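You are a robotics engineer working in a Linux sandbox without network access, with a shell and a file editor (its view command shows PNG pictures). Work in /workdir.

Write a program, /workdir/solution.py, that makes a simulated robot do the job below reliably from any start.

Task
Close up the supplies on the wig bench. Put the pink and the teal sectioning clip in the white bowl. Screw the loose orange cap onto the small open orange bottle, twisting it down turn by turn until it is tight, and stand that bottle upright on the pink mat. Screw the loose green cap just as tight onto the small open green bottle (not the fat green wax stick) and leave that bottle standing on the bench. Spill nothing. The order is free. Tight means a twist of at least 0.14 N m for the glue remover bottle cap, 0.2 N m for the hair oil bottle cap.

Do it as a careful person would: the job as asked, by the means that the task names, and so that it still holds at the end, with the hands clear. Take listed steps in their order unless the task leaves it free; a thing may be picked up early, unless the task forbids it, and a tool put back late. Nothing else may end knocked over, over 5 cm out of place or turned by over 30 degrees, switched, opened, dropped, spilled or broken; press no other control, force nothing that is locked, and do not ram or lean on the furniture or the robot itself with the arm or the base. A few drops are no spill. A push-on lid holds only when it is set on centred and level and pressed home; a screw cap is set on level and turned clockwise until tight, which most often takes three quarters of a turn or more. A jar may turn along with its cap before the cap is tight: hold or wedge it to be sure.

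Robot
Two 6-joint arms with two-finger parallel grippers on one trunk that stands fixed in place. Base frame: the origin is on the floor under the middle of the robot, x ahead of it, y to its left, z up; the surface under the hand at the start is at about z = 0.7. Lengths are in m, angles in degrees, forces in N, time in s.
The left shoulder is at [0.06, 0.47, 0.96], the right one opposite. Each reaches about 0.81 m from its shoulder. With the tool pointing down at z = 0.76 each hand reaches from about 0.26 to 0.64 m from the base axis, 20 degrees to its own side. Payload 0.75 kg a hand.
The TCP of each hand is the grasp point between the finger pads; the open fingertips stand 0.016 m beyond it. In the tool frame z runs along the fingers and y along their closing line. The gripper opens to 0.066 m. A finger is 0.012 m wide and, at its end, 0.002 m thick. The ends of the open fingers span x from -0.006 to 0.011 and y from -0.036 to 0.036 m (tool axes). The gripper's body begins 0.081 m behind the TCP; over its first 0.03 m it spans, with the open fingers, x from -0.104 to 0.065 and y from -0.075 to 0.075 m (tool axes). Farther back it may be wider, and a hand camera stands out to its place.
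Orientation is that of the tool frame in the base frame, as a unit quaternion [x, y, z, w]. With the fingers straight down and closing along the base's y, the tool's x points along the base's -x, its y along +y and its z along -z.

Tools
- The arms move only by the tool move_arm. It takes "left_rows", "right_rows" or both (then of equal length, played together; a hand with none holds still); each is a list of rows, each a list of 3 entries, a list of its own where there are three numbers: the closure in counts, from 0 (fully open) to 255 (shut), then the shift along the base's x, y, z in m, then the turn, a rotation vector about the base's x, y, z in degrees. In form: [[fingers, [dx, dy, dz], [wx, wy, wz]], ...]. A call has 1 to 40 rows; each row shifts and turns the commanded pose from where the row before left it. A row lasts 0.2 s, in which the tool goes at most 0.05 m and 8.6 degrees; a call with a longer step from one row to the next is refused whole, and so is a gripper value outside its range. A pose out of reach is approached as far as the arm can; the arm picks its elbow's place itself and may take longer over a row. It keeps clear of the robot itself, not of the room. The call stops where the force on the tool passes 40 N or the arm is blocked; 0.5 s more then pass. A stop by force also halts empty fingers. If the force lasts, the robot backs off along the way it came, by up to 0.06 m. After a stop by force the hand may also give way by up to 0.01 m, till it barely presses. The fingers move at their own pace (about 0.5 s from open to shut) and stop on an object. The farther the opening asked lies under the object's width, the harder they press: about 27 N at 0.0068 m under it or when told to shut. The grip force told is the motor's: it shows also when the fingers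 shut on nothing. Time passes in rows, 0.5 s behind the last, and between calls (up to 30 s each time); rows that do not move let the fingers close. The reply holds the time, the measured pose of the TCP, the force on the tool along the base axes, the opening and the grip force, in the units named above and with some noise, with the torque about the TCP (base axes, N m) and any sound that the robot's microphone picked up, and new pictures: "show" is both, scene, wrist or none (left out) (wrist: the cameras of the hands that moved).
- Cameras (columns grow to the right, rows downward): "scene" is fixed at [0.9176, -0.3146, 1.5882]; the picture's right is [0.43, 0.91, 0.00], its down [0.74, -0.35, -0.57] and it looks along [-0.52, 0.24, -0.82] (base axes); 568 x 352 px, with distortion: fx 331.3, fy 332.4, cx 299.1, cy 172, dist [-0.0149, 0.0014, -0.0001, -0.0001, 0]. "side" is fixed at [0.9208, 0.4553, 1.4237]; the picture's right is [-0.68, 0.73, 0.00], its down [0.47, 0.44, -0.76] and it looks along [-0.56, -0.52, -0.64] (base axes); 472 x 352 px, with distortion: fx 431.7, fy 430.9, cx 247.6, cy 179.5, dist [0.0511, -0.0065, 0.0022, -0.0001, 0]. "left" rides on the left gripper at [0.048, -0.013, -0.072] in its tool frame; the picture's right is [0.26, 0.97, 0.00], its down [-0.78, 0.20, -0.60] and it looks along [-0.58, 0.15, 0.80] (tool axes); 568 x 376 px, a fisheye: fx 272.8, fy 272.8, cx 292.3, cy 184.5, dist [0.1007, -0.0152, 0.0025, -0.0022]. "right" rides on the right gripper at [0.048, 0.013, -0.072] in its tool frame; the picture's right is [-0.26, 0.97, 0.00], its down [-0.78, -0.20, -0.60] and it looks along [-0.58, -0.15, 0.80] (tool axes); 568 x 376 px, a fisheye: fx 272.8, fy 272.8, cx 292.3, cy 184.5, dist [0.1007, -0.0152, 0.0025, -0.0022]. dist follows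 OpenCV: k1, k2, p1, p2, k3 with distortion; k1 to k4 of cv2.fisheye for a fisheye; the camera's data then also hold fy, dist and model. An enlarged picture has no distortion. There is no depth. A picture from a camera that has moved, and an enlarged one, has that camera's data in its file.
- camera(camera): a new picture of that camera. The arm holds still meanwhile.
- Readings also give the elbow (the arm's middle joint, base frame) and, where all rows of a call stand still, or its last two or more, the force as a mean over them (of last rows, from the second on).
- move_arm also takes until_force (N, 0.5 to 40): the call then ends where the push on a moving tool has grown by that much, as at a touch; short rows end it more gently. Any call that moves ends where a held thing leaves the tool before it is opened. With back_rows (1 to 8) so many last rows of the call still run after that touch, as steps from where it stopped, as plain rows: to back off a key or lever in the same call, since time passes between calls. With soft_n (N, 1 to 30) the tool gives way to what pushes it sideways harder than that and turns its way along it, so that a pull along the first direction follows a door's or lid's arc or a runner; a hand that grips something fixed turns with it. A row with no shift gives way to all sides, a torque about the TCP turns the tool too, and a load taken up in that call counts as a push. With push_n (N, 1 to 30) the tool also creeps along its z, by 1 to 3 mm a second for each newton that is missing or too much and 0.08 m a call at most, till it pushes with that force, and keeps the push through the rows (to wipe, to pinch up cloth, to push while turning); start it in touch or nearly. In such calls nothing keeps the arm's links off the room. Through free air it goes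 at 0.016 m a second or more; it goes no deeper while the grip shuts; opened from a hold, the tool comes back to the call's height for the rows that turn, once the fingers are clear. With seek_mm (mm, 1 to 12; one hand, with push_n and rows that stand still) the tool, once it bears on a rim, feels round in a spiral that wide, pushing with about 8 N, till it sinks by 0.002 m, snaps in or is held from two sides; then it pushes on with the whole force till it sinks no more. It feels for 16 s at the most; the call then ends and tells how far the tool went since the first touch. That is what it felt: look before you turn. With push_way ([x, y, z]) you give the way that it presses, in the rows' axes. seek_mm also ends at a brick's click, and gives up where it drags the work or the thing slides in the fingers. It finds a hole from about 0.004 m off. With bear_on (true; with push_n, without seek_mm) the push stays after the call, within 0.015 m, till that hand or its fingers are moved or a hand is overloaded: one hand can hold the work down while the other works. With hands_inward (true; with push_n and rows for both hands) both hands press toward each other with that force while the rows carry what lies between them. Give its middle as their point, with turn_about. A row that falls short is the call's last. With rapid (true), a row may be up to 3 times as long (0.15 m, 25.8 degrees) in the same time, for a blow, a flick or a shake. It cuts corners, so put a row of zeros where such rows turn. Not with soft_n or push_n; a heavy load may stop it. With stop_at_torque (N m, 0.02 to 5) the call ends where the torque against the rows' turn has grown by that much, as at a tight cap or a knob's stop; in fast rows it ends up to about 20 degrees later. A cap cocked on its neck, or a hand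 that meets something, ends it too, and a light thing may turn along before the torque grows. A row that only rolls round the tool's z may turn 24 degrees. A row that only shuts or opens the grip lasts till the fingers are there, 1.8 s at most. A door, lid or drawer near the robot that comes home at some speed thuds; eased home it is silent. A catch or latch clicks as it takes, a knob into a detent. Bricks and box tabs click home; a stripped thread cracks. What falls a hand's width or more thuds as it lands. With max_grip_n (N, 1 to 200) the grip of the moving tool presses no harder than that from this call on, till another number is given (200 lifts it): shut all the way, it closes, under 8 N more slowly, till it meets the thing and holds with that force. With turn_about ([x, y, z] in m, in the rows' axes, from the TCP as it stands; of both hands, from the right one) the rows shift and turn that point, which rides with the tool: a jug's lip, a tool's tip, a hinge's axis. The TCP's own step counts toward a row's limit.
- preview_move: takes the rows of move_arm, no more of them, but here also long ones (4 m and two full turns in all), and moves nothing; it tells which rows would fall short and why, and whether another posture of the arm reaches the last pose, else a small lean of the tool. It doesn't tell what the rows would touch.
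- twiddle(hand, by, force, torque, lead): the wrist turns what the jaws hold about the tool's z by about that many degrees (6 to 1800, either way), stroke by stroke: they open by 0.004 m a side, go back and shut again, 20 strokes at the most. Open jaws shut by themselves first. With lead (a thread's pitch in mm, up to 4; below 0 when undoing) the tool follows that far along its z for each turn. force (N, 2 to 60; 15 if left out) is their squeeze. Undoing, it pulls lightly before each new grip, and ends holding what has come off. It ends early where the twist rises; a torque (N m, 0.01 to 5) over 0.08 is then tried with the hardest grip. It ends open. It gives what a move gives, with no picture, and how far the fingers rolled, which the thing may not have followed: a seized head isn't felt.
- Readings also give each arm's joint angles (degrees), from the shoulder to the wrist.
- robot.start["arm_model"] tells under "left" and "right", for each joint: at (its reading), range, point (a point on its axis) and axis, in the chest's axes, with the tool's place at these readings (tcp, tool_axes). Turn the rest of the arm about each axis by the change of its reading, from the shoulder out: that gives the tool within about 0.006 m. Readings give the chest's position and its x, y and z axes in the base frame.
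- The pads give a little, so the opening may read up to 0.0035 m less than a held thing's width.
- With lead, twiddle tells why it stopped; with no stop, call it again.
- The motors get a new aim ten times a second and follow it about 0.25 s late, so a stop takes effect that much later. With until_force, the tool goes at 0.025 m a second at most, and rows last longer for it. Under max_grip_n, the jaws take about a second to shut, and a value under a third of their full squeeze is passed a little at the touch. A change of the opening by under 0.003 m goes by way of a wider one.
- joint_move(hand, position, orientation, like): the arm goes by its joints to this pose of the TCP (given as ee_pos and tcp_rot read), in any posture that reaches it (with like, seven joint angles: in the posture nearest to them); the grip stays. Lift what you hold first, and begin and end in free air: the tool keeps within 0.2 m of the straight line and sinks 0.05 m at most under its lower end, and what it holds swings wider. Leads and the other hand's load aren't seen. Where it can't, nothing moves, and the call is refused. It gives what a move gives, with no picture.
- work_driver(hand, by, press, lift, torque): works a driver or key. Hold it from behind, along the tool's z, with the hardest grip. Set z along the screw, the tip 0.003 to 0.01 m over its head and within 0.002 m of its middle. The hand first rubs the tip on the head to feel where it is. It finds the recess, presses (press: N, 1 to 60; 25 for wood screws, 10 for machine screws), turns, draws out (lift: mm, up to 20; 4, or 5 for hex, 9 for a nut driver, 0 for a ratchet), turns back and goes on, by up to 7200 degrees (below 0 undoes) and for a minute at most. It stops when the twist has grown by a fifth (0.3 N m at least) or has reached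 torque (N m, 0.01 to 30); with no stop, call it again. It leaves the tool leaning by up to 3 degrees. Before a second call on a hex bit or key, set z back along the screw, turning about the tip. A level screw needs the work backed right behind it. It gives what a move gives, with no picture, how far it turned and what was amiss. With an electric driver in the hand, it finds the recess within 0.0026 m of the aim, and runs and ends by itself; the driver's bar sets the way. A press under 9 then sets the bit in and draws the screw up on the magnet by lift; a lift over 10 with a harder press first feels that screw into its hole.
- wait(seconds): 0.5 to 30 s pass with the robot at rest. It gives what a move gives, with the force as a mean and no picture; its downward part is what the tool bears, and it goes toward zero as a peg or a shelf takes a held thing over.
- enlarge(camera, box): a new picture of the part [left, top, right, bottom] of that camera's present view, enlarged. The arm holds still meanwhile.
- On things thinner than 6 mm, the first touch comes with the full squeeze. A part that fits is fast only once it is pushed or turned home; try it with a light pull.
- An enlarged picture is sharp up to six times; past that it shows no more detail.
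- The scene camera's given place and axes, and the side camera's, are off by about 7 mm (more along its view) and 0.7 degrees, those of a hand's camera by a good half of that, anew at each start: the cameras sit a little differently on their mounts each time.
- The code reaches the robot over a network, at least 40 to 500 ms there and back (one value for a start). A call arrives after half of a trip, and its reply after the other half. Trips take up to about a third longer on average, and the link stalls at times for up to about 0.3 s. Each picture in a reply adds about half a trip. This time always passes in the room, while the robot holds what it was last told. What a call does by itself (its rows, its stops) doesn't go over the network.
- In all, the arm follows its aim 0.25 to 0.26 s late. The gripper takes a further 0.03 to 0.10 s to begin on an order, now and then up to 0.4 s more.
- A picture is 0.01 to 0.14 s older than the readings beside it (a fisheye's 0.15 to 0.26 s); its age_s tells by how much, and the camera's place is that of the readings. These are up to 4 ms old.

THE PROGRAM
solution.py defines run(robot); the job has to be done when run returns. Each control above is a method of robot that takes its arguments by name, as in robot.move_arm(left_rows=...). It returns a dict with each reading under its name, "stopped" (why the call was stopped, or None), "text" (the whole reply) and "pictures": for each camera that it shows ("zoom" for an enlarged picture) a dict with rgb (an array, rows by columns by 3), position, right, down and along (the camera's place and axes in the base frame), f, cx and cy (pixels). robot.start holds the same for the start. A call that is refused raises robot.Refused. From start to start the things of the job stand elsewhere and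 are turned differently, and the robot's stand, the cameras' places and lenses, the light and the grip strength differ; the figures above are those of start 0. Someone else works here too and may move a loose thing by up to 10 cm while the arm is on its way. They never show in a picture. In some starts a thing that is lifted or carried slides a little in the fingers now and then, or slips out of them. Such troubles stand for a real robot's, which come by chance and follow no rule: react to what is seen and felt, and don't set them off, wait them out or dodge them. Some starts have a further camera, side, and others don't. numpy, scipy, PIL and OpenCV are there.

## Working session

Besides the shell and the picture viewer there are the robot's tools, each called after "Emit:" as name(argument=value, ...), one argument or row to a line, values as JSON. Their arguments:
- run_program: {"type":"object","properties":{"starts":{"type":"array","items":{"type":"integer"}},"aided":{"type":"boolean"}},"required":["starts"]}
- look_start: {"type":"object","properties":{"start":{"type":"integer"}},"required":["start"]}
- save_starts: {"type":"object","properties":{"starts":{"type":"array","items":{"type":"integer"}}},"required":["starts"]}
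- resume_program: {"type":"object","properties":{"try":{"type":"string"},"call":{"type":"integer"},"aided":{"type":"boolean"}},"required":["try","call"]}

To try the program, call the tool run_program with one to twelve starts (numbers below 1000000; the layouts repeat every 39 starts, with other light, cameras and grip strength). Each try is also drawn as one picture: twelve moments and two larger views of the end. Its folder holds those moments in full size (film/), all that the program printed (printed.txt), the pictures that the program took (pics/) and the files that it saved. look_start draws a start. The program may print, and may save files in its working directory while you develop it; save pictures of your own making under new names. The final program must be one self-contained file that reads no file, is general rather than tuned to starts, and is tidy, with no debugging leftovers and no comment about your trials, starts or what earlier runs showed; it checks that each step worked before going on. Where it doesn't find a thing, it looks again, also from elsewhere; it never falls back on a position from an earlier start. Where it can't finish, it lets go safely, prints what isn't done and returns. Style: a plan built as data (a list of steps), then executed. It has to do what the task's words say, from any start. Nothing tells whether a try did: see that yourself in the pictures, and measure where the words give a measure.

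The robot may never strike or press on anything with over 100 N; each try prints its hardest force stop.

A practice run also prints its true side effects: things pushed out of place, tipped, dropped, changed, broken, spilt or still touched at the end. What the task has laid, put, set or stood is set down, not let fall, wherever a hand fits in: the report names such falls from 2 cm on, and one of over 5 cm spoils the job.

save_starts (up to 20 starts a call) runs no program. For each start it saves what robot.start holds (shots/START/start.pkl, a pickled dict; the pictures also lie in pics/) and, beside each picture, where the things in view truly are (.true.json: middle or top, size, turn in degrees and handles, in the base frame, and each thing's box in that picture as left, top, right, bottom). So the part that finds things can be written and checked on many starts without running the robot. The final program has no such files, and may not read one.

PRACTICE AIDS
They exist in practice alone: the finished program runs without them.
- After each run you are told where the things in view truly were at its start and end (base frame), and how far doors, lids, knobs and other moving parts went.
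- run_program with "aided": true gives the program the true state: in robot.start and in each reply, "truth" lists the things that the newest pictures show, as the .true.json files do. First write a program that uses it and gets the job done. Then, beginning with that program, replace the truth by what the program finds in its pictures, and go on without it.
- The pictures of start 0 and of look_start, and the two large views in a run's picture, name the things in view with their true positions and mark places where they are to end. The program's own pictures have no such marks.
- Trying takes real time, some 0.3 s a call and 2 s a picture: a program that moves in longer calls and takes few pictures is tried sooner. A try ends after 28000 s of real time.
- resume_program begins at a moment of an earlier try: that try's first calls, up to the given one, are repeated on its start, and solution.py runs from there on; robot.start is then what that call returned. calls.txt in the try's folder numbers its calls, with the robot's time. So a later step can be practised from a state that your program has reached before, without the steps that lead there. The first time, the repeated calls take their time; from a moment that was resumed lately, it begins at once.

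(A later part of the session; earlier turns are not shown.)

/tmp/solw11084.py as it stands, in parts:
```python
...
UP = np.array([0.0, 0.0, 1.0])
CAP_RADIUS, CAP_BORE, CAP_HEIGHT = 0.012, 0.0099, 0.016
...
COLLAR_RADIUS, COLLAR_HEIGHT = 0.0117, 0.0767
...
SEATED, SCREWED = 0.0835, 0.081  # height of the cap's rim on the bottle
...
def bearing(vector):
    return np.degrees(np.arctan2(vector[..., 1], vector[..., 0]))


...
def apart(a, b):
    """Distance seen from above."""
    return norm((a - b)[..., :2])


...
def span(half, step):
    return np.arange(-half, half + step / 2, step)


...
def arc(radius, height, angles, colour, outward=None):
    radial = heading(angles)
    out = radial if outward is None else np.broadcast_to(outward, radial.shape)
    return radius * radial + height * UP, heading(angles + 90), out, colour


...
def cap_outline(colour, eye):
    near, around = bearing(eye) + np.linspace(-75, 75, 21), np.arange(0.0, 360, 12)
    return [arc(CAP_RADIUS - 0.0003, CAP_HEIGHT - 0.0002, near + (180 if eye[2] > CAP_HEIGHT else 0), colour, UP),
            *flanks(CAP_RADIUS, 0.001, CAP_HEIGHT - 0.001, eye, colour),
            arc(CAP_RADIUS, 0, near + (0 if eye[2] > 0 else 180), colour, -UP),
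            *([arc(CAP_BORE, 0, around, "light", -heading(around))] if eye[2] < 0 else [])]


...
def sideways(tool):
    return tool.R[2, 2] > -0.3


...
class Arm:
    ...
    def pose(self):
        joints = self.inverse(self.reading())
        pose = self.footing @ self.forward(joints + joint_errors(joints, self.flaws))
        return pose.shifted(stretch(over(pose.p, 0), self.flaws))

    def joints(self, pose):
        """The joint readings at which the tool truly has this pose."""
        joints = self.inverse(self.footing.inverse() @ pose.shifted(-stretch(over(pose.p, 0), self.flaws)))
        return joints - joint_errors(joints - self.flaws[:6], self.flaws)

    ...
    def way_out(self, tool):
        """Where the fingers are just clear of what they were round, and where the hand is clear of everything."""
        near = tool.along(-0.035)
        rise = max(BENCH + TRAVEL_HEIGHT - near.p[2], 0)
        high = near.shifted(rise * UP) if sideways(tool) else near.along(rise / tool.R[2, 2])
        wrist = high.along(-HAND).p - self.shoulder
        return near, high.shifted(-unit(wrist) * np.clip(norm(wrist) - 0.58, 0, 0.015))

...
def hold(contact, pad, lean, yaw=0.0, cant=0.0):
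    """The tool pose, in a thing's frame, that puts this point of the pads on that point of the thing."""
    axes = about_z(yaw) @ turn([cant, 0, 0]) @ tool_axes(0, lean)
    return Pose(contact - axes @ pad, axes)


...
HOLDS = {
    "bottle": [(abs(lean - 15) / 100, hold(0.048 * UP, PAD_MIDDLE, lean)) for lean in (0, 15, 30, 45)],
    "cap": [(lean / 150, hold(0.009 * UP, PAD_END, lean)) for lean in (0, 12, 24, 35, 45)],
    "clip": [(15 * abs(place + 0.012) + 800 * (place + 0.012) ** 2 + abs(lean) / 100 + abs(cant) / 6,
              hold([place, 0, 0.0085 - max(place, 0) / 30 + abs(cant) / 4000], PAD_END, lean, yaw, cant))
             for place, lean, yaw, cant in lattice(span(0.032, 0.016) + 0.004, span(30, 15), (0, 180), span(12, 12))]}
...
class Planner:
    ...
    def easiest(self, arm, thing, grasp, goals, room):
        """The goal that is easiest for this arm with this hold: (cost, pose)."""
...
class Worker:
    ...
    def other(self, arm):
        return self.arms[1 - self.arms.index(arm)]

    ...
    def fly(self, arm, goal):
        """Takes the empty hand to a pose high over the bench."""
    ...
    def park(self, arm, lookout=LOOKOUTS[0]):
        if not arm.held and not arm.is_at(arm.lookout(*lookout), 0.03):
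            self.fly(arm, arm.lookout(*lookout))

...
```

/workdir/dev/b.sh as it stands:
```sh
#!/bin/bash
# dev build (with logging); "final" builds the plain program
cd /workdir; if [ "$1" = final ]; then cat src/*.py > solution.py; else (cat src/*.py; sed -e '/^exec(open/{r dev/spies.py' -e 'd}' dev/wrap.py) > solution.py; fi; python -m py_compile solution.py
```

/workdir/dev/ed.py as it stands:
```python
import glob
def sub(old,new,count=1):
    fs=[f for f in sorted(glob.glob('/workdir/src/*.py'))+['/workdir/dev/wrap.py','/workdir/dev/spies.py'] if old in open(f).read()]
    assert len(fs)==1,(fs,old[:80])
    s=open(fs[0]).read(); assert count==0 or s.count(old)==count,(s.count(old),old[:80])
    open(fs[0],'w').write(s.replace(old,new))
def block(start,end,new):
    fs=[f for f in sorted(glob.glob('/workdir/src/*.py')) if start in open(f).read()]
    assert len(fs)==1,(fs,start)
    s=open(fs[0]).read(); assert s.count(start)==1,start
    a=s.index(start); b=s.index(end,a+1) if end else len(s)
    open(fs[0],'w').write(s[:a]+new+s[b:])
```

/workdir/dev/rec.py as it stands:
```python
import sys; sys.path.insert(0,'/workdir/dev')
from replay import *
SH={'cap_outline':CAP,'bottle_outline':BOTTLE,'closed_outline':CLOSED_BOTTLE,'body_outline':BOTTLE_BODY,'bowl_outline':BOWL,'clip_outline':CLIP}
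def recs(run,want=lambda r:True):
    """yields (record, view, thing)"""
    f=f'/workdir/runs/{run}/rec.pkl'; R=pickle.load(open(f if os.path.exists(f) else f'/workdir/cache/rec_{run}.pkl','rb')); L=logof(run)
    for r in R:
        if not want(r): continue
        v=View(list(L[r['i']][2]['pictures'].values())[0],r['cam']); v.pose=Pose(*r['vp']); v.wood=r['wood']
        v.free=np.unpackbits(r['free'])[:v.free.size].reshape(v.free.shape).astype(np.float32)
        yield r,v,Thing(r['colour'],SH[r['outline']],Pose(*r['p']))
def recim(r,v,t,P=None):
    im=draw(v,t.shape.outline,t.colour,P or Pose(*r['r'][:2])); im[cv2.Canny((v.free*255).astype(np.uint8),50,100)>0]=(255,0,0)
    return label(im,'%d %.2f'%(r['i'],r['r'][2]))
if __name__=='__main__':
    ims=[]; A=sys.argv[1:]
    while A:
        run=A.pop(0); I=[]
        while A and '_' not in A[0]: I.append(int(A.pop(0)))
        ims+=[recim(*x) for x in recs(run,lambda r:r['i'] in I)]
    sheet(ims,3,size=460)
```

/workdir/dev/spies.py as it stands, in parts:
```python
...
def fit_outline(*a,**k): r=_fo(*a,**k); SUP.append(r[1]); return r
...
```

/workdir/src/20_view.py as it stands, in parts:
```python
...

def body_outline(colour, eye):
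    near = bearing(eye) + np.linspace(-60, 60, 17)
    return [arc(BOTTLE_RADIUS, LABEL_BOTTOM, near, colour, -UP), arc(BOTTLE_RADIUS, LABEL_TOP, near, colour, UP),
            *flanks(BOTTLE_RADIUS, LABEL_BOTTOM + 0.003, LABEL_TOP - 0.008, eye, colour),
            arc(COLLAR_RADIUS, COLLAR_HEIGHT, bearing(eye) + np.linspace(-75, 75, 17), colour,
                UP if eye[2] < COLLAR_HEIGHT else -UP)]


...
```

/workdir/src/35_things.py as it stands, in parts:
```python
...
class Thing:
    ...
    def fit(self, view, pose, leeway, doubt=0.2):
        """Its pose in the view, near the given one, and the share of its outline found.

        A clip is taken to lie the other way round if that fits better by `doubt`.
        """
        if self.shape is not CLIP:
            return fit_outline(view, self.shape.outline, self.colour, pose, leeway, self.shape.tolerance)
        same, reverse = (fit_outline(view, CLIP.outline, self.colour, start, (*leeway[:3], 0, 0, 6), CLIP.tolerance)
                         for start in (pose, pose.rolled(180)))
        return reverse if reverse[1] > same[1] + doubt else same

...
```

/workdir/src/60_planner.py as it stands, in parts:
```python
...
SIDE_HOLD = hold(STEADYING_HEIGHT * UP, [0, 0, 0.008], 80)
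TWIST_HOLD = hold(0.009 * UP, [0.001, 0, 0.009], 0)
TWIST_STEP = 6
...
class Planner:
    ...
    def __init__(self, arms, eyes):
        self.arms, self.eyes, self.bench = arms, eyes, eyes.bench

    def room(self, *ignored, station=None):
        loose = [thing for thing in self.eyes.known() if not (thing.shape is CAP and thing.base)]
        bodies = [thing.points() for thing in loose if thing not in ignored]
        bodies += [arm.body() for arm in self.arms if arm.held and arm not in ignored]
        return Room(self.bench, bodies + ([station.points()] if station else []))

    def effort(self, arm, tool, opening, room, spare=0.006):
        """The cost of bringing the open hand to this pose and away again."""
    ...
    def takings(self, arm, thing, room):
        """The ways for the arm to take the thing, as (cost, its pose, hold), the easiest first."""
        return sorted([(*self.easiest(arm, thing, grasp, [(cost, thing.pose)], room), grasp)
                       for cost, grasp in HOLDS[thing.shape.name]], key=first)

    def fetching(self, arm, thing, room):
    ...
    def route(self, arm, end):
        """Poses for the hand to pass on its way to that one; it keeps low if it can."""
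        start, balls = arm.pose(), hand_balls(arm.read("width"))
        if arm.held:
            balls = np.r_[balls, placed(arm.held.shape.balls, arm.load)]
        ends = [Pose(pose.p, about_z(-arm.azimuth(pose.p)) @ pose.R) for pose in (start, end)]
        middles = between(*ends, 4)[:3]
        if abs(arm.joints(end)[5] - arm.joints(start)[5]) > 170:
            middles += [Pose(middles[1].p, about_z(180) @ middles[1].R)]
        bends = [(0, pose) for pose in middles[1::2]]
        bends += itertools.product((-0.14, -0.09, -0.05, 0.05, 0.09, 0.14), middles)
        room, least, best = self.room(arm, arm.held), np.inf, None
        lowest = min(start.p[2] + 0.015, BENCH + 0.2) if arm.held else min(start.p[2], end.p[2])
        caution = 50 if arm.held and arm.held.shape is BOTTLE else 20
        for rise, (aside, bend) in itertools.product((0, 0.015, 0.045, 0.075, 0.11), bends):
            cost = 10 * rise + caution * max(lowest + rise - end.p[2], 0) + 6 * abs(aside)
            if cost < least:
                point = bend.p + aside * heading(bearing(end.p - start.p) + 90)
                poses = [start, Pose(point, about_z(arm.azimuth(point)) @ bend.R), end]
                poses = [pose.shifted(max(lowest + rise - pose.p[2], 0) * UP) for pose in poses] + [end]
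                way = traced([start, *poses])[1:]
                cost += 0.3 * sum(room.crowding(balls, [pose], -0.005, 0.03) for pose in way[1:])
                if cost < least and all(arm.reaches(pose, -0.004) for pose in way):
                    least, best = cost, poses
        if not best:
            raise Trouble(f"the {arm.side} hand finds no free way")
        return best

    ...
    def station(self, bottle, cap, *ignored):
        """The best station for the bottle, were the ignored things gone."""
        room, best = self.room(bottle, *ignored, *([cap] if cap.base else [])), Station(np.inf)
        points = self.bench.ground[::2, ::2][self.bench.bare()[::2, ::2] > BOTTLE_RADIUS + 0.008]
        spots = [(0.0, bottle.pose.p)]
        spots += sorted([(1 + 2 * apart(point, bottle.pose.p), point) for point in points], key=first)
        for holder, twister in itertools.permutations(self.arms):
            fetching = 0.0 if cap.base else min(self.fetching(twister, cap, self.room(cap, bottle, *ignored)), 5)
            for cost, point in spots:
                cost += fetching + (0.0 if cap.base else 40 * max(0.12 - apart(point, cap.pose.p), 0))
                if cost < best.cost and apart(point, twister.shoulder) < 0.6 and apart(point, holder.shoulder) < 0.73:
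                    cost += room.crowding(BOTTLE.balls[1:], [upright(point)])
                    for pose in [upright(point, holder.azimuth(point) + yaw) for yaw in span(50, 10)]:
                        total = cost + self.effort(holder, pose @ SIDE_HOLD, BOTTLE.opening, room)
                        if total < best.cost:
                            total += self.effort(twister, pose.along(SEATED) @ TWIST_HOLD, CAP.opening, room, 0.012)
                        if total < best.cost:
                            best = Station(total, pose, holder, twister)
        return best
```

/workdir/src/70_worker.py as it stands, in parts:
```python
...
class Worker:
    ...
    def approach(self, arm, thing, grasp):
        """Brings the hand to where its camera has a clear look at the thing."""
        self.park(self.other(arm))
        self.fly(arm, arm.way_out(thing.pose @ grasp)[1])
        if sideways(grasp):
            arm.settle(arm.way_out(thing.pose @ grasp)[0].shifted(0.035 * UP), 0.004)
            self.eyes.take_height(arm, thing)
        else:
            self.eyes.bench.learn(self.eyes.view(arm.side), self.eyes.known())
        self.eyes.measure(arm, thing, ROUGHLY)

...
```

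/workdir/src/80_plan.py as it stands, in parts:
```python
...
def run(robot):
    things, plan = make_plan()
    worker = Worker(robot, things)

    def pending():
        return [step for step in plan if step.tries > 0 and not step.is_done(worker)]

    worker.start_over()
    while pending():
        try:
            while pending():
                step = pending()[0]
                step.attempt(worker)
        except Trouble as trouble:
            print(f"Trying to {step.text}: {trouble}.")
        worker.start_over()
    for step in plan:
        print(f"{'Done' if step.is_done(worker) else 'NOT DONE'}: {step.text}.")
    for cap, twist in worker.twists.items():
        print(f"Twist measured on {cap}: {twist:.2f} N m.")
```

```bash
cd /workdir && python - <<'E'
import sys; sys.path.insert(0,'dev')
from ed import *
sub('''def body_outline(colour, eye):
''','''def seated_outline(colour, eye):
    """A cap on its bottle. Seen from above it runs into the collar, which has the same colour."""
    collar = arc(COLLAR_RADIUS, COLLAR_HEIGHT - (SEATED + SCREWED) / 2, bearing(eye) + span(60, 7.5), colour, -UP)
    return cap_outline(colour, eye)[:3] + [collar] if eye[2] > CAP_HEIGHT else cap_outline(colour, eye)


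def body_outline(colour, eye):
''')
sub('''            return fit_outline(view, self.shape.outline, self.colour, pose, leeway, self.shape.tolerance)
''','''            outline = seated_outline if self.base else self.shape.outline
            return fit_outline(view, outline, self.colour, pose, leeway, self.shape.tolerance)
''')
sub('TWIST_HOLD = hold(0.009 * UP,','TWIST_HOLD = hold(0.011 * UP,')
sub('arm.joints(start)[5]) > 170:','arm.joints(start)[5]) > 120:')
sub('''        self.arms, self.eyes, self.bench = arms, eyes, eyes.bench

''','''        self.arms, self.eyes, self.bench = arms, eyes, eyes.bench
        self.latest_hold, self.failed_holds, self.failed_stations = None, [], []

    def note_failure(self):
        """Makes the hold and the station that were in use dearer, so that further attempts go another way."""
        self.failed_holds.append(self.latest_hold)
        self.failed_stations += [arm.pose().p for arm in self.arms if sideways(arm.pose())]

''')
sub('''        return sorted([(*self.easiest(arm, thing, grasp, [(cost, thing.pose)], room), grasp)
                       for cost, grasp in HOLDS[thing.shape.name]], key=first)
''','''        holds = [(cost + self.failed_holds.count((arm, grasp)) ** 2 / 3, grasp)
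                 for cost, grasp in HOLDS[thing.shape.name]]
        return sorted([(*self.easiest(arm, thing, grasp, [(cost, thing.pose)], room), grasp)
                       for cost, grasp in holds], key=first)
''')
sub('''                cost += fetching + (0.0 if cap.base else 40 * max(0.12 - apart(point, cap.pose.p), 0))
''','''                cost += fetching + (0.0 if cap.base else 40 * max(0.12 - apart(point, cap.pose.p), 0))
                cost += sum(apart(point, place) < 0.05 for place in self.failed_stations) ** 2 / 3
''')
sub('''        self.park(self.other(arm))
        self.fly(arm, arm.way_out(thing.pose @ grasp)[1])
''','''        self.planner.latest_hold = arm, grasp
        self.park(self.other(arm))
        self.fly(arm, arm.way_out(thing.pose @ grasp)[1])
''')
sub('''            print(f"Trying to {step.text}: {trouble}.")
''','''            print(f"Trying to {step.text}: {trouble}.")
            worker.planner.note_failure()
''')
E
sed -i "s/^SH={/SH={'seated_outline':replace(CAP,outline=seated_outline),/" dev/rec.py; grep -n "outline" dev/spies.py dev/wrap.py; dev/b.sh; awk 'length>120{print FILENAME":"FNR": "length}' src/*.py
```

```text
dev/spies.py:39:_fo=fit_outline
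dev/spies.py:40:def fit_outline(*a,**k): r=_fo(*a,**k); SUP.append(r[1]); return r
dev/spies.py:47:    REC.append(dict(i=len(LOG)-1,cam=v.camera,vp=(v.pose.p,v.pose.R),free=np.packbits(v.free>.5),wood=v.wood,colour=s.colour,shape=s.shape.name,outline=s.shape.outline.__name__,p=(p.p,p.R),leeway=l,r=(r[0].p,r[0].R,r[1]),true=t))
```

Emit:
run_program(
  starts=[180,181,186,188,191,192,176,173],
)

```text
start 180: the program ran to its end; ended at 890 s after 741 calls; force stops 0; side effects: none; picture: runs/036_start180/film.png
truly, at the start (base frame, m): sectioning clip middle [0.512, 0.013, 0.705], turned -65.0 degrees; tint bowl middle [0.339, -0.135, 0.729], turned 43.0 degrees; sectioning clip middle [0.24, -0.208, 0.705], turned 122.0 degrees; glue remover bottle middle [0.653, -0.163, 0.746], turned 56.0 degrees; heat mat top [0.502, -0.46, 0.703], turned 37.0 degrees; hair oil bottle middle [0.449, -0.259, 0.747], turned 116.0 degrees; pink clip jaw middle [0.512, 0.014, 0.712], turned to -0.0 degrees (shut 0.0, open 28.0); teal clip jaw middle [0.24, -0.208, 0.712], turned to -0.0 degrees (shut 0.0, open 28.0); hot comb cord middle [0.276, -0.422, 0.716]; hot comb dial middle [0.266, -0.513, 0.732], turned to 0.0 degrees (shut 0.0, open 240.0); electric hot comb middle [0.257, -0.53, 0.716], turned -135.0 degrees; silicone heat mat middle [0.502, -0.46, 0.701], turned 37.0 degrees; hair oil bottle cap middle [0.622, -0.269, 0.708], turned -135.0 degrees
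truly, at the end (base frame, m): sectioning clip middle [0.331, -0.142, 0.735], turned 4.0 degrees; tint bowl middle [0.342, -0.132, 0.729], turned 45.0 degrees; sectioning clip middle [0.35, -0.123, 0.734], turned 177.0 degrees; glue remover bottle middle [0.559, -0.413, 0.749], turned 79.0 degrees; heat mat top [0.503, -0.46, 0.703], turned 37.0 degrees; hair oil bottle middle [0.462, -0.239, 0.746], turned 121.0 degrees; hair oil bottle cap middle [0.462, -0.239, 0.789], turned 6.0 degrees; glue remover bottle cap middle [0.559, -0.413, 0.791], turned -59.0 degrees; hot comb cord middle [0.275, -0.423, 0.716]; hot comb dial middle [0.266, -0.513, 0.732], turned to 0.0 degrees (shut 0.0, open 240.0); pink clip jaw middle [0.334, -0.141, 0.741], turned to -0.0 degrees (shut 0.0, open 28.0); silicone heat mat middle [0.503, -0.46, 0.701], turned 37.0 degrees; electric hot comb middle [0.257, -0.53, 0.716], turned -135.0 degrees; teal clip jaw middle [0.347, -0.123, 0.74], turned to -0.0 degrees (shut 0.0, open 28.0); edge brush middle [0.644, -0.51, 0.708], turned -125.0 degrees
truly, parts that move: pink clip jaw turns from 0 (shut) to 28 (open) degrees: -0 at the start, -0 to -0 on the way, -0 at the end; teal clip jaw turns from 0 (shut) to 28 (open) degrees: -0 at the start, -0 to 0.5 on the way, -0 at the end; hot comb dial turns from 0 (shut) to 240 (open) degrees: 0 at the start, 0 to 0 on the way, 0 at the end; black clip jaw turns from 0 (shut) to 28 (open) degrees: -0 at the start, -0 to -0 on the way, -0 at the end; green wax stick twist base turns from 0 (shut) to 540 (open) degrees: -0 at the start, -0 to -0 on the way, -0 at the end; dryer switch slides from 0 (shut) to 12 (open) mm: 0 at the start, 0 to 0 on the way, 0 at the end; tweezers arm turns from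 0 (shut) to 6 (open) degrees: -0 at the start, -0 to -0 on the way, -0 at the end
Done: put the pink clip in the bowl.
Done: put the teal clip in the bowl.
Done: screw the orange cap tight.
Done: stand the orange bottle on the mat.
Done: screw the green cap tight.
Done: leave the green bottle standing near its place.
Twist measured on the orange cap: 0.22 N m.
Twist measured on the green cap: 0.28 N m.

start 181: the program ran to its end; ended at 1013 s after 675 calls; force stops 0; side effects: none; picture: runs/036_start181/film.png
truly, at the start (base frame, m): sectioning clip middle [0.271, 0.262, 0.705], turned -113.0 degrees; tint bowl middle [0.322, 0.008, 0.729], turned -179.0 degrees; sectioning clip middle [0.404, -0.126, 0.705], turned 111.0 degrees; glue remover bottle middle [0.482, 0.271, 0.746], turned -178.0 degrees; heat mat top [0.63, -0.12, 0.703], turned 82.0 degrees; hair oil bottle middle [0.488, 0.073, 0.746], turned 34.0 degrees; wax stick cap middle [0.66, 0.33, 0.806], turned -78.0 degrees; teal clip jaw middle [0.404, -0.127, 0.712], turned to -0.0 degrees (shut 0.0, open 28.0); black clip jaw middle [0.518, 0.36, 0.712], turned to -0.0 degrees (shut 0.0, open 28.0); sectioning clip middle [0.519, 0.36, 0.705], turned -1.0 degrees; green hair wax stick middle [0.66, 0.33, 0.758], turned -78.0 degrees; glue remover bottle cap middle [0.59, 0.18, 0.708], turned -90.0 degrees; green wax stick twist base middle [0.66, 0.33, 0.706], turned to -0.0 degrees (shut 0.0, open 540.0); hot comb cord middle [0.432, -0.301, 0.725]; pink clip jaw middle [0.271, 0.263, 0.712], turned to -0.0 degrees (shut 0.0, open 28.0); lace glue bottle cap middle [0.7, 0.5, 0.788], turned -95.0 degrees
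truly, at the end (base frame, m): sectioning clip middle [0.319, 0.018, 0.734], turned -120.0 degrees; tint bowl middle [0.322, 0.008, 0.729], turned -179.0 degrees; sectioning clip middle [0.326, -0.008, 0.735], turned 61.0 degrees; glue remover bottle middle [0.604, -0.18, 0.749], turned 58.0 degrees; heat mat top [0.63, -0.12, 0.703], turned 82.0 degrees; hair oil bottle middle [0.453, 0.003, 0.746], turned -62.0 degrees; hot comb cord middle [0.432, -0.298, 0.722]; hot comb dial middle [0.503, -0.326, 0.733], turned to 0.0 degrees (shut 0.0, open 240.0); electric hot comb middle [0.509, -0.344, 0.717], turned -89.0 degrees; black clip jaw middle [0.518, 0.36, 0.712], turned to -0.0 degrees (shut 0.0, open 28.0); sectioning clip middle [0.519, 0.36, 0.705], turned -1.0 degrees; glue remover bottle cap middle [0.604, -0.18, 0.791], turned -103.0 degrees; wax stick cap middle [0.66, 0.33, 0.806], turned -78.0 degrees; tint brush middle [0.483, 0.575, 0.703], turned -87.0 degrees; green hair wax stick middle [0.66, 0.33, 0.758], turned -78.0 degrees; hot comb plug middle [0.55, -0.6, 0.742], turned -90.0 degrees
truly, parts that move: teal clip jaw turns from 0 (shut) to 28 (open) degrees: -0 at the start, -0 to -0 on the way, -0 at the end; black clip jaw turns from 0 (shut) to 28 (open) degrees: -0 at the start, -0 to -0 on the way, -0 at the end; green wax stick twist base turns from 0 (shut) to 540 (open) degrees: -0 at the start, -0 to -0 on the way, -0 at the end; pink clip jaw turns from 0 (shut) to 28 (open) degrees: -0 at the start, -0 to -0 on the way, -0 at the end; hot comb dial turns from 0 (shut) to 240 (open) degrees: 0 at the start, 0 to 0 on the way, 0 at the end; dryer switch slides from 0 (shut) to 12 (open) mm: 0 at the start, 0 to 0 on the way, 0 at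 the end; tweezers arm turns from 0 (shut) to 6 (open) degrees: -0 at the start, -0 to -0 on the way, -0 at the end
Done: put the pink clip in the bowl.
Done: put the teal clip in the bowl.
Done: screw the orange cap tight.
Done: stand the orange bottle on the mat.
Done: screw the green cap tight.
Done: leave the green bottle standing near its place.
Twist measured on the orange cap: 0.26 N m.
Twist measured on the green cap: 0.29 N m.

start 186: the program ran to its end; ended at 747 s after 603 calls; force stops 0; side effects: none; picture: runs/036_start186/film.png
truly, at the start (base frame, m): sectioning clip middle [0.406, 0.181, 0.705], turned 116.0 degrees; tint bowl middle [0.279, -0.023, 0.729], turned 26.0 degrees; sectioning clip middle [0.347, -0.246, 0.705], turned -94.0 degrees; glue remover bottle middle [0.412, 0.025, 0.746], turned 47.0 degrees; heat mat top [0.58, -0.22, 0.703], turned 82.0 degrees; hair oil bottle middle [0.431, -0.121, 0.746], turned 171.0 degrees; pink clip jaw middle [0.406, 0.18, 0.712], turned to -0.0 degrees (shut 0.0, open 28.0); glue remover bottle cap middle [0.54, 0.08, 0.708], turned -90.0 degrees; black clip jaw middle [0.468, 0.26, 0.712], turned to -0.0 degrees (shut 0.0, open 28.0); sectioning clip middle [0.469, 0.26, 0.705], turned -1.0 degrees; hair oil bottle cap middle [0.53, 0.0, 0.708], turned -90.0 degrees; wax stick cap middle [0.61, 0.23, 0.806], turned -78.0 degrees; green hair wax stick middle [0.61, 0.23, 0.758], turned -78.0 degrees; teal clip jaw middle [0.347, -0.245, 0.712], turned to -0.0 degrees (shut 0.0, open 28.0); green wax stick twist base middle [0.61, 0.23, 0.706], turned to -0.0 degrees (shut 0.0, open 540.0); tint brush middle [0.433, 0.475, 0.703], turned -87.0 degrees
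truly, at the end (base frame, m): sectioning clip middle [0.289, -0.024, 0.733], turned 120.0 degrees; tint bowl middle [0.279, -0.023, 0.729], turned 26.0 degrees; sectioning clip middle [0.268, -0.021, 0.733], turned -61.0 degrees; glue remover bottle middle [0.582, -0.225, 0.749], turned 17.0 degrees; heat mat top [0.58, -0.22, 0.703], turned 82.0 degrees; hair oil bottle middle [0.408, -0.01, 0.746], turned -174.0 degrees; hot comb dial middle [0.454, -0.426, 0.733], turned to 0.0 degrees (shut 0.0, open 240.0); hot comb cord middle [0.39, -0.42, 0.72]; electric hot comb middle [0.459, -0.444, 0.716], turned -90.0 degrees; glue remover bottle cap middle [0.582, -0.225, 0.791], turned -61.0 degrees; tint brush middle [0.433, 0.475, 0.703], turned -87.0 degrees; black clip jaw middle [0.468, 0.26, 0.712], turned to -0.0 degrees (shut 0.0, open 28.0); wax stick cap middle [0.61, 0.23, 0.806], turned -78.0 degrees; sectioning clip middle [0.469, 0.26, 0.705], turned -1.0 degrees; lace glue bottle cap middle [0.65, 0.4, 0.788], turned -95.0 degrees; sponge middle [0.515, 0.5, 0.716]
truly, parts that move: pink clip jaw turns from 0 (shut) to 28 (open) degrees: -0 at the start, -0 to -0 on the way, -0 at the end; black clip jaw turns from 0 (shut) to 28 (open) degrees: -0 at the start, -0 to -0 on the way, -0 at the end; teal clip jaw turns from 0 (shut) to 28 (open) degrees: -0 at the start, -0 to -0 on the way, -0 at the end; green wax stick twist base turns from 0 (shut) to 540 (open) degrees: -0 at the start, -0 to -0 on the way, -0 at the end; hot comb dial turns from 0 (shut) to 240 (open) degrees: 0 at the start, 0 to 0 on the way, 0 at the end; tweezers arm turns from 0 (shut) to 6 (open) degrees: -0 at the start, -0 to -0 on the way, -0 at the end
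Done: put the pink clip in the bowl.
Done: put the teal clip in the bowl.
Done: screw the orange cap tight.
Done: stand the orange bottle on the mat.
Done: screw the green cap tight.
Done: leave the green bottle standing near its place.
Twist measured on the orange cap: 0.22 N m.
Twist measured on the green cap: 0.32 N m.

start 188: the program ran to its end; ended at 806 s after 710 calls; force stops 0; side effects: none; picture: runs/036_start188/film.png
truly, at the start (base frame, m): sectioning clip middle [0.322, 0.194, 0.705], turned -142.0 degrees; tint bowl middle [0.373, 0.089, 0.729], turned 127.0 degrees; sectioning clip middle [0.403, -0.074, 0.705], turned 28.0 degrees; glue remover bottle middle [0.32, 0.343, 0.746], turned 120.0 degrees; heat mat top [0.672, 0.219, 0.703], turned 127.0 degrees; hair oil bottle middle [0.453, 0.213, 0.746], turned 74.0 degrees; pink clip jaw middle [0.323, 0.194, 0.712], turned to -0.0 degrees (shut 0.0, open 28.0); teal clip jaw middle [0.403, -0.074, 0.712], turned to -0.0 degrees (shut 0.0, open 28.0); wax stick cap middle [0.375, 0.559, 0.806], turned -33.0 degrees; green hair wax stick middle [0.375, 0.559, 0.758], turned -33.0 degrees; black clip jaw middle [0.254, 0.48, 0.712], turned to -0.0 degrees (shut 0.0, open 28.0); sectioning clip middle [0.254, 0.48, 0.705], turned 44.0 degrees; glue remover bottle cap middle [0.431, 0.403, 0.708], turned -45.0 degrees; green wax stick twist base middle [0.375, 0.559, 0.706], turned to -0.0 degrees (shut 0.0, open 540.0); hair oil bottle cap middle [0.481, 0.34, 0.708], turned -45.0 degrees; spray trigger middle [0.439, 0.712, 0.847], turned to -0.0 degrees (shut 0.0, open 22.0)
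truly, at the end (base frame, m): sectioning clip middle [0.371, 0.074, 0.734], turned 136.0 degrees; tint bowl middle [0.373, 0.089, 0.729], turned 127.0 degrees; sectioning clip middle [0.369, 0.096, 0.733], turned -26.0 degrees; glue remover bottle middle [0.646, 0.255, 0.749], turned -161.0 degrees; heat mat top [0.672, 0.219, 0.703], turned 127.0 degrees; hair oil bottle middle [0.458, 0.207, 0.746], turned 67.0 degrees; hair oil bottle cap middle [0.458, 0.207, 0.789], turned 29.0 degrees; wax stick cap middle [0.375, 0.559, 0.806], turned -33.0 degrees; green hair wax stick middle [0.375, 0.559, 0.758], turned -33.0 degrees; black clip jaw middle [0.254, 0.48, 0.712], turned to -0.0 degrees (shut 0.0, open 28.0); sectioning clip middle [0.254, 0.48, 0.705], turned 44.0 degrees; glue remover bottle cap middle [0.646, 0.255, 0.791], turned 82.0 degrees; teal clip jaw middle [0.371, 0.094, 0.739], turned to -0.0 degrees (shut 0.0, open 28.0); green wax stick twist base middle [0.375, 0.559, 0.706], turned to -0.0 degrees (shut 0.0, open 540.0); pink clip jaw middle [0.37, 0.077, 0.74], turned to -0.0 degrees (shut 0.0, open 28.0); spray trigger middle [0.439, 0.712, 0.847], turned to -0.0 degrees (shut 0.0, open 22.0)
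truly, parts that move: pink clip jaw turns from 0 (shut) to 28 (open) degrees: -0 at the start, -0 to -0 on the way, -0 at the end; teal clip jaw turns from 0 (shut) to 28 (open) degrees: -0 at the start, -0 to 0.7 on the way, -0 at the end; black clip jaw turns from 0 (shut) to 28 (open) degrees: -0 at the start, -0 to -0 on the way, -0 at the end; green wax stick twist base turns from 0 (shut) to 540 (open) degrees: -0 at the start, -0 to -0 on the way, -0 at the end; spray trigger turns from 0 (shut) to 22 (open) degrees: -0 at the start, -0 to -0 on the way, -0 at the end; hot comb dial turns from 0 (shut) to 240 (open) degrees: 0 at the start, 0 to 0 on the way, 0 at the end; dryer switch slides from 0 (shut) to 12 (open) mm: 0 at the start, 0 to 0 on the way, 0 at the end; tweezers arm turns from 0 (shut) to 6 (open) degrees: -0 at the start, -0 to -0 on the way, -0 at the end
Done: put the pink clip in the bowl.
Done: put the teal clip in the bowl.
Done: screw the orange cap tight.
Done: stand the orange bottle on the mat.
Done: screw the green cap tight.
Done: leave the green bottle standing near its place.
Twist measured on the orange cap: 0.25 N m.
Twist measured on the green cap: 0.30 N m.

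start 191: the program ran to its end; ended at 815 s after 633 calls; force stops 0; side effects: none; picture: runs/036_start191/film.png
truly, at the start (base frame, m): sectioning clip middle [0.399, 0.26, 0.705], turned 77.0 degrees; tint bowl middle [0.292, 0.066, 0.729], turned -58.0 degrees; sectioning clip middle [0.293, -0.075, 0.705], turned -178.0 degrees; glue remover bottle middle [0.524, 0.137, 0.746], turned 74.0 degrees; heat mat top [0.63, -0.12, 0.703], turned 82.0 degrees; hair oil bottle middle [0.493, 0.054, 0.746], turned -21.0 degrees; pink clip jaw middle [0.399, 0.26, 0.712], turned to -0.0 degrees (shut 0.0, open 28.0); teal clip jaw middle [0.294, -0.075, 0.712], turned to -0.0 degrees (shut 0.0, open 28.0); glue remover bottle cap middle [0.59, 0.18, 0.708], turned -90.0 degrees; black clip jaw middle [0.518, 0.36, 0.712], turned to -0.0 degrees (shut 0.0, open 28.0); hair oil bottle cap middle [0.58, 0.1, 0.708], turned -90.0 degrees; sectioning clip middle [0.519, 0.36, 0.705], turned -1.0 degrees; wax stick cap middle [0.66, 0.33, 0.806], turned -78.0 degrees; green hair wax stick middle [0.66, 0.33, 0.758], turned -78.0 degrees; hot comb cord middle [0.458, -0.243, 0.717]; green wax stick twist base middle [0.66, 0.33, 0.706], turned to -0.0 degrees (shut 0.0, open 540.0)
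truly, at the end (base frame, m): sectioning clip middle [0.292, 0.077, 0.733], turned -44.0 degrees; tint bowl middle [0.291, 0.066, 0.729], turned -58.0 degrees; sectioning clip middle [0.291, 0.056, 0.733], turned 136.0 degrees; glue remover bottle middle [0.624, -0.133, 0.749], turned 49.0 degrees; heat mat top [0.63, -0.12, 0.703], turned 82.0 degrees; hair oil bottle middle [0.416, 0.009, 0.746], turned -31.0 degrees; hot comb dial middle [0.501, -0.325, 0.732], turned to 0.0 degrees (shut 0.0, open 240.0); electric hot comb middle [0.507, -0.343, 0.716], turned -90.0 degrees; hot comb cord middle [0.458, -0.243, 0.716]; black clip jaw middle [0.518, 0.36, 0.712], turned to -0.0 degrees (shut 0.0, open 28.0); sectioning clip middle [0.519, 0.36, 0.705], turned -1.0 degrees; wax stick cap middle [0.66, 0.33, 0.806], turned -78.0 degrees; tint brush middle [0.483, 0.575, 0.703], turned -87.0 degrees; pink clip jaw middle [0.294, 0.075, 0.739], turned to -0.0 degrees (shut 0.0, open 28.0); green hair wax stick middle [0.66, 0.33, 0.758], turned -78.0 degrees; hot comb plug middle [0.55, -0.6, 0.742], turned -90.0 degrees
truly, parts that move: pink clip jaw turns from 0 (shut) to 28 (open) degrees: -0 at the start, -0 to -0 on the way, -0 at the end; teal clip jaw turns from 0 (shut) to 28 (open) degrees: -0 at the start, -0 to -0 on the way, -0 at the end; black clip jaw turns from 0 (shut) to 28 (open) degrees: -0 at the start, -0 to -0 on the way, -0 at the end; green wax stick twist base turns from 0 (shut) to 540 (open) degrees: -0 at the start, -0 to -0 on the way, -0 at the end; hot comb dial turns from 0 (shut) to 240 (open) degrees: 0 at the start, 0 to 0 on the way, 0 at the end; tweezers arm turns from 0 (shut) to 6 (open) degrees: -0 at the start, -0 to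 -0 on the way, -0 at the end
Trying to put the pink clip in the bowl: the pink clip does not show where it should be.
Done: put the pink clip in the bowl.
Done: put the teal clip in the bowl.
Done: screw the orange cap tight.
Done: stand the orange bottle on the mat.
Done: screw the green cap tight.
Done: leave the green bottle standing near its place.
Twist measured on the orange cap: 0.23 N m.
Twist measured on the green cap: 0.28 N m.

start 192: the program ran to its end; ended at 844 s after 770 calls; force stops 1, the hardest at 40 N; side effects: none; picture: runs/036_start192/film.png
truly, at the start (base frame, m): sectioning clip middle [0.278, 0.229, 0.705], turned 50.0 degrees; tint bowl middle [0.304, -0.013, 0.729], turned 144.0 degrees; sectioning clip middle [0.343, -0.378, 0.705], turned -64.0 degrees; glue remover bottle middle [0.475, 0.116, 0.746], turned 165.0 degrees; heat mat top [0.58, -0.22, 0.703], turned 82.0 degrees; hair oil bottle middle [0.43, -0.102, 0.746], turned 168.0 degrees; pink clip jaw middle [0.278, 0.229, 0.712], turned to -0.0 degrees (shut 0.0, open 28.0); wax stick cap middle [0.61, 0.23, 0.806], turned -78.0 degrees; glue remover bottle cap middle [0.54, 0.08, 0.708], turned -90.0 degrees; black clip jaw middle [0.469, 0.259, 0.712], turned to -0.0 degrees (shut 0.0, open 28.0); sectioning clip middle [0.469, 0.259, 0.705], turned -1.0 degrees; hair oil bottle cap middle [0.53, 0.0, 0.708], turned -90.0 degrees; green hair wax stick middle [0.61, 0.23, 0.758], turned -78.0 degrees; hot comb cord middle [0.424, -0.364, 0.721]; teal clip jaw middle [0.343, -0.377, 0.712], turned to -0.0 degrees (shut 0.0, open 28.0); green wax stick twist base middle [0.61, 0.23, 0.706], turned to -0.0 degrees (shut 0.0, open 540.0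)
truly, at the end (base frame, m): sectioning clip middle [0.298, 0.004, 0.735], turned -9.0 degrees; tint bowl middle [0.303, -0.007, 0.729], turned 140.0 degrees; sectioning clip middle [0.294, -0.018, 0.734], turned -5.0 degrees; glue remover bottle middle [0.574, -0.214, 0.749], turned 132.0 degrees; heat mat top [0.58, -0.22, 0.703], turned 82.0 degrees; hair oil bottle middle [0.462, 0.039, 0.746], turned 176.0 degrees; hot comb cord middle [0.424, -0.364, 0.721]; hot comb dial middle [0.454, -0.425, 0.732], turned to 0.0 degrees (shut 0.0, open 240.0); electric hot comb middle [0.458, -0.444, 0.716], turned -90.0 degrees; wax stick cap middle [0.61, 0.23, 0.806], turned -78.0 degrees; black clip jaw middle [0.469, 0.259, 0.712], turned to -0.0 degrees (shut 0.0, open 28.0); sectioning clip middle [0.469, 0.259, 0.705], turned -1.0 degrees; tint brush middle [0.433, 0.475, 0.703], turned -87.0 degrees; glue remover bottle cap middle [0.574, -0.214, 0.791], turned 3.0 degrees; lace glue bottle cap middle [0.65, 0.4, 0.788], turned -95.0 degrees; green hair wax stick middle [0.61, 0.23, 0.758], turned -78.0 degrees
truly, parts that move: pink clip jaw turns from 0 (shut) to 28 (open) degrees: -0 at the start, -0 to 0.7 on the way, -0 at the end; black clip jaw turns from 0 (shut) to 28 (open) degrees: -0 at the start, -0 to -0 on the way, -0 at the end; teal clip jaw turns from 0 (shut) to 28 (open) degrees: -0 at the start, -0 to -0 on the way, -0 at the end; green wax stick twist base turns from 0 (shut) to 540 (open) degrees: -0 at the start, -0 to -0 on the way, -0 at the end; hot comb dial turns from 0 (shut) to 240 (open) degrees: 0 at the start, 0 to 0 on the way, 0 at the end; dryer switch slides from 0 (shut) to 12 (open) mm: 0 at the start, 0 to 0 on the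 way, 0 at the end; tweezers arm turns from 0 (shut) to 6 (open) degrees: -0 at the start, -0 to -0 on the way, -0 at the end
Trying to screw the green cap tight: the right arm stopped in row 6 (right hand): the force on the tool passed its limit at 40 N (the readings are from after the stop).
Done: put the pink clip in the bowl.
Done: put the teal clip in the bowl.
Done: screw the orange cap tight.
Done: stand the orange bottle on the mat.
Done: screw the green cap tight.
Done: leave the green bottle standing near its place.
Twist measured on the orange cap: 0.21 N m.
Twist measured on the green cap: 0.30 N m.

start 176: the program ran to its end; ended at 775 s after 651 calls; force stops 0; side effects: none; picture: runs/036_start176/film.png
truly, at the start (base frame, m): sectioning clip middle [0.427, 0.272, 0.705], turned 137.0 degrees; tint bowl middle [0.252, -0.012, 0.729], turned -85.0 degrees; sectioning clip middle [0.306, -0.158, 0.705], turned -1.0 degrees; glue remover bottle middle [0.487, 0.124, 0.746], turned 95.0 degrees; heat mat top [0.63, -0.12, 0.703], turned 82.0 degrees; hair oil bottle middle [0.476, 0.04, 0.746], turned -103.0 degrees; pink clip jaw middle [0.427, 0.272, 0.712], turned to -0.0 degrees (shut 0.0, open 28.0); black clip jaw middle [0.518, 0.36, 0.712], turned to -0.0 degrees (shut 0.0, open 28.0); sectioning clip middle [0.519, 0.36, 0.705], turned -1.0 degrees; wax stick cap middle [0.66, 0.33, 0.806], turned -78.0 degrees; teal clip jaw middle [0.306, -0.157, 0.712], turned to -0.0 degrees (shut 0.0, open 28.0); glue remover bottle cap middle [0.59, 0.18, 0.708], turned -90.0 degrees; green hair wax stick middle [0.66, 0.33, 0.758], turned -78.0 degrees; hot comb cord middle [0.442, -0.254, 0.72]; hair oil bottle cap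 middle [0.58, 0.1, 0.708], turned -90.0 degrees; green wax stick twist base middle [0.66, 0.33, 0.706], turned to -0.0 degrees (shut 0.0, open 540.0)
truly, at the end (base frame, m): sectioning clip middle [0.268, -0.014, 0.735], turned 111.0 degrees; tint bowl middle [0.253, -0.011, 0.729], turned -85.0 degrees; sectioning clip middle [0.25, 0.005, 0.734], turned -137.0 degrees; glue remover bottle middle [0.621, -0.121, 0.749], turned 107.0 degrees; heat mat top [0.63, -0.12, 0.703], turned 82.0 degrees; hair oil bottle middle [0.418, 0.019, 0.746], turned -108.0 degrees; hot comb dial middle [0.502, -0.325, 0.732], turned to 0.0 degrees (shut 0.0, open 240.0); hot comb cord middle [0.442, -0.254, 0.719]; electric hot comb middle [0.508, -0.343, 0.716], turned -89.0 degrees; black clip jaw middle [0.518, 0.36, 0.712], turned to -0.0 degrees (shut 0.0, open 28.0); sectioning clip middle [0.519, 0.36, 0.705], turned -1.0 degrees; wax stick cap middle [0.66, 0.33, 0.806], turned -78.0 degrees; tint brush middle [0.483, 0.575, 0.703], turned -87.0 degrees; green hair wax stick middle [0.66, 0.33, 0.758], turned -78.0 degrees; hair oil bottle cap middle [0.418, 0.019, 0.789], turned -25.0 degrees; hot comb plug middle [0.55, -0.6, 0.742], turned -90.0 degrees
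truly, parts that move: pink clip jaw turns from 0 (shut) to 28 (open) degrees: -0 at the start, -0 to -0 on the way, -0 at the end; black clip jaw turns from 0 (shut) to 28 (open) degrees: -0 at the start, -0 to -0 on the way, -0 at the end; teal clip jaw turns from 0 (shut) to 28 (open) degrees: -0 at the start, -0 to 0.1 on the way, -0 at the end; green wax stick twist base turns from 0 (shut) to 540 (open) degrees: -0 at the start, -0 to -0 on the way, -0 at the end; hot comb dial turns from 0 (shut) to 240 (open) degrees: 0 at the start, 0 to 0 on the way, 0 at the end; dryer switch slides from 0 (shut) to 12 (open) mm: 0 at the start, 0 to 0 on the way, 0 at the end; tweezers arm turns from 0 (shut) to 6 (open) degrees: -0 at the start, -0 to -0 on the way, -0 at the end
Trying to stand the orange bottle on the mat: the orange bottle has slid in the fingers.
Done: put the pink clip in the bowl.
Done: put the teal clip in the bowl.
Done: screw the orange cap tight.
Done: stand the orange bottle on the mat.
Done: screw the green cap tight.
Done: leave the green bottle standing near its place.
Twist measured on the orange cap: 0.24 N m.
Twist measured on the green cap: 0.31 N m.

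start 173: the program ran to its end; ended at 723 s after 610 calls; force stops 0; side effects: none; picture: runs/036_start173/film.png
truly, at the start (base frame, m): sectioning clip middle [0.255, 0.27, 0.705], turned 180.0 degrees; tint bowl middle [0.279, 0.018, 0.729], turned -1.0 degrees; sectioning clip middle [0.323, -0.216, 0.705], turned -140.0 degrees; glue remover bottle middle [0.557, 0.225, 0.746], turned 177.0 degrees; heat mat top [0.63, -0.12, 0.703], turned 82.0 degrees; hair oil bottle middle [0.473, 0.068, 0.746], turned -102.0 degrees; pink clip jaw middle [0.256, 0.27, 0.712], turned to -0.0 degrees (shut 0.0, open 28.0); teal clip jaw middle [0.323, -0.216, 0.712], turned to -0.0 degrees (shut 0.0, open 28.0); black clip jaw middle [0.518, 0.36, 0.712], turned to -0.0 degrees (shut 0.0, open 28.0); wax stick cap middle [0.66, 0.33, 0.806], turned -78.0 degrees; sectioning clip middle [0.519, 0.36, 0.705], turned -1.0 degrees; glue remover bottle cap middle [0.59, 0.18, 0.708], turned -90.0 degrees; hair oil bottle cap middle [0.58, 0.1, 0.708], turned -90.0 degrees; green hair wax stick middle [0.66, 0.33, 0.758], turned -78.0 degrees; hot comb cord middle [0.449, -0.282, 0.717]
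truly, at the end (base frame, m): sectioning clip middle [0.29, 0.016, 0.733], turned 118.0 degrees; tint bowl middle [0.279, 0.018, 0.729], turned -1.0 degrees; sectioning clip middle [0.269, 0.02, 0.733], turned -62.0 degrees; glue remover bottle middle [0.628, -0.122, 0.749], turned -159.0 degrees; heat mat top [0.63, -0.12, 0.703], turned 82.0 degrees; hair oil bottle middle [0.475, 0.071, 0.746], turned -102.0 degrees; hot comb dial middle [0.5, -0.325, 0.732], turned to 0.0 degrees (shut 0.0, open 240.0); hot comb cord middle [0.447, -0.281, 0.717]; electric hot comb middle [0.507, -0.343, 0.716], turned -90.0 degrees; black clip jaw middle [0.518, 0.36, 0.712], turned to -0.0 degrees (shut 0.0, open 28.0); sectioning clip middle [0.519, 0.36, 0.705], turned -1.0 degrees; wax stick cap middle [0.66, 0.33, 0.806], turned -78.0 degrees; hair oil bottle cap middle [0.475, 0.071, 0.789], turned 29.0 degrees; tint brush middle [0.483, 0.575, 0.703], turned -87.0 degrees; green hair wax stick middle [0.66, 0.33, 0.758], turned -78.0 degrees; hot comb plug middle [0.55, -0.6, 0.742], turned -90.0 degrees
truly, parts that move: pink clip jaw turns from 0 (shut) to 28 (open) degrees: -0 at the start, -0 to -0 on the way, -0 at the end; teal clip jaw turns from 0 (shut) to 28 (open) degrees: -0 at the start, -0 to -0 on the way, -0 at the end; black clip jaw turns from 0 (shut) to 28 (open) degrees: -0 at the start, -0 to -0 on the way, -0 at the end; green wax stick twist base turns from 0 (shut) to 540 (open) degrees: -0 at the start, -0 to -0 on the way, -0 at the end; hot comb dial turns from 0 (shut) to 240 (open) degrees: 0 at the start, 0 to 0 on the way, 0 at the end; dryer switch slides from 0 (shut) to 12 (open) mm: 0 at the start, 0 to 0 on the way, 0 at the end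; tweezers arm turns from 0 (shut) to 6 (open) degrees: -0 at the start, -0 to -0 on the way, -0 at the end
Done: put the pink clip in the bowl.
Done: put the teal clip in the bowl.
Done: screw the orange cap tight.
Done: stand the orange bottle on the mat.
Done: screw the green cap tight.
Done: leave the green bottle standing near its place.
Twist measured on the orange cap: 0.23 N m.
Twist measured on the green cap: 0.28 N m.
```

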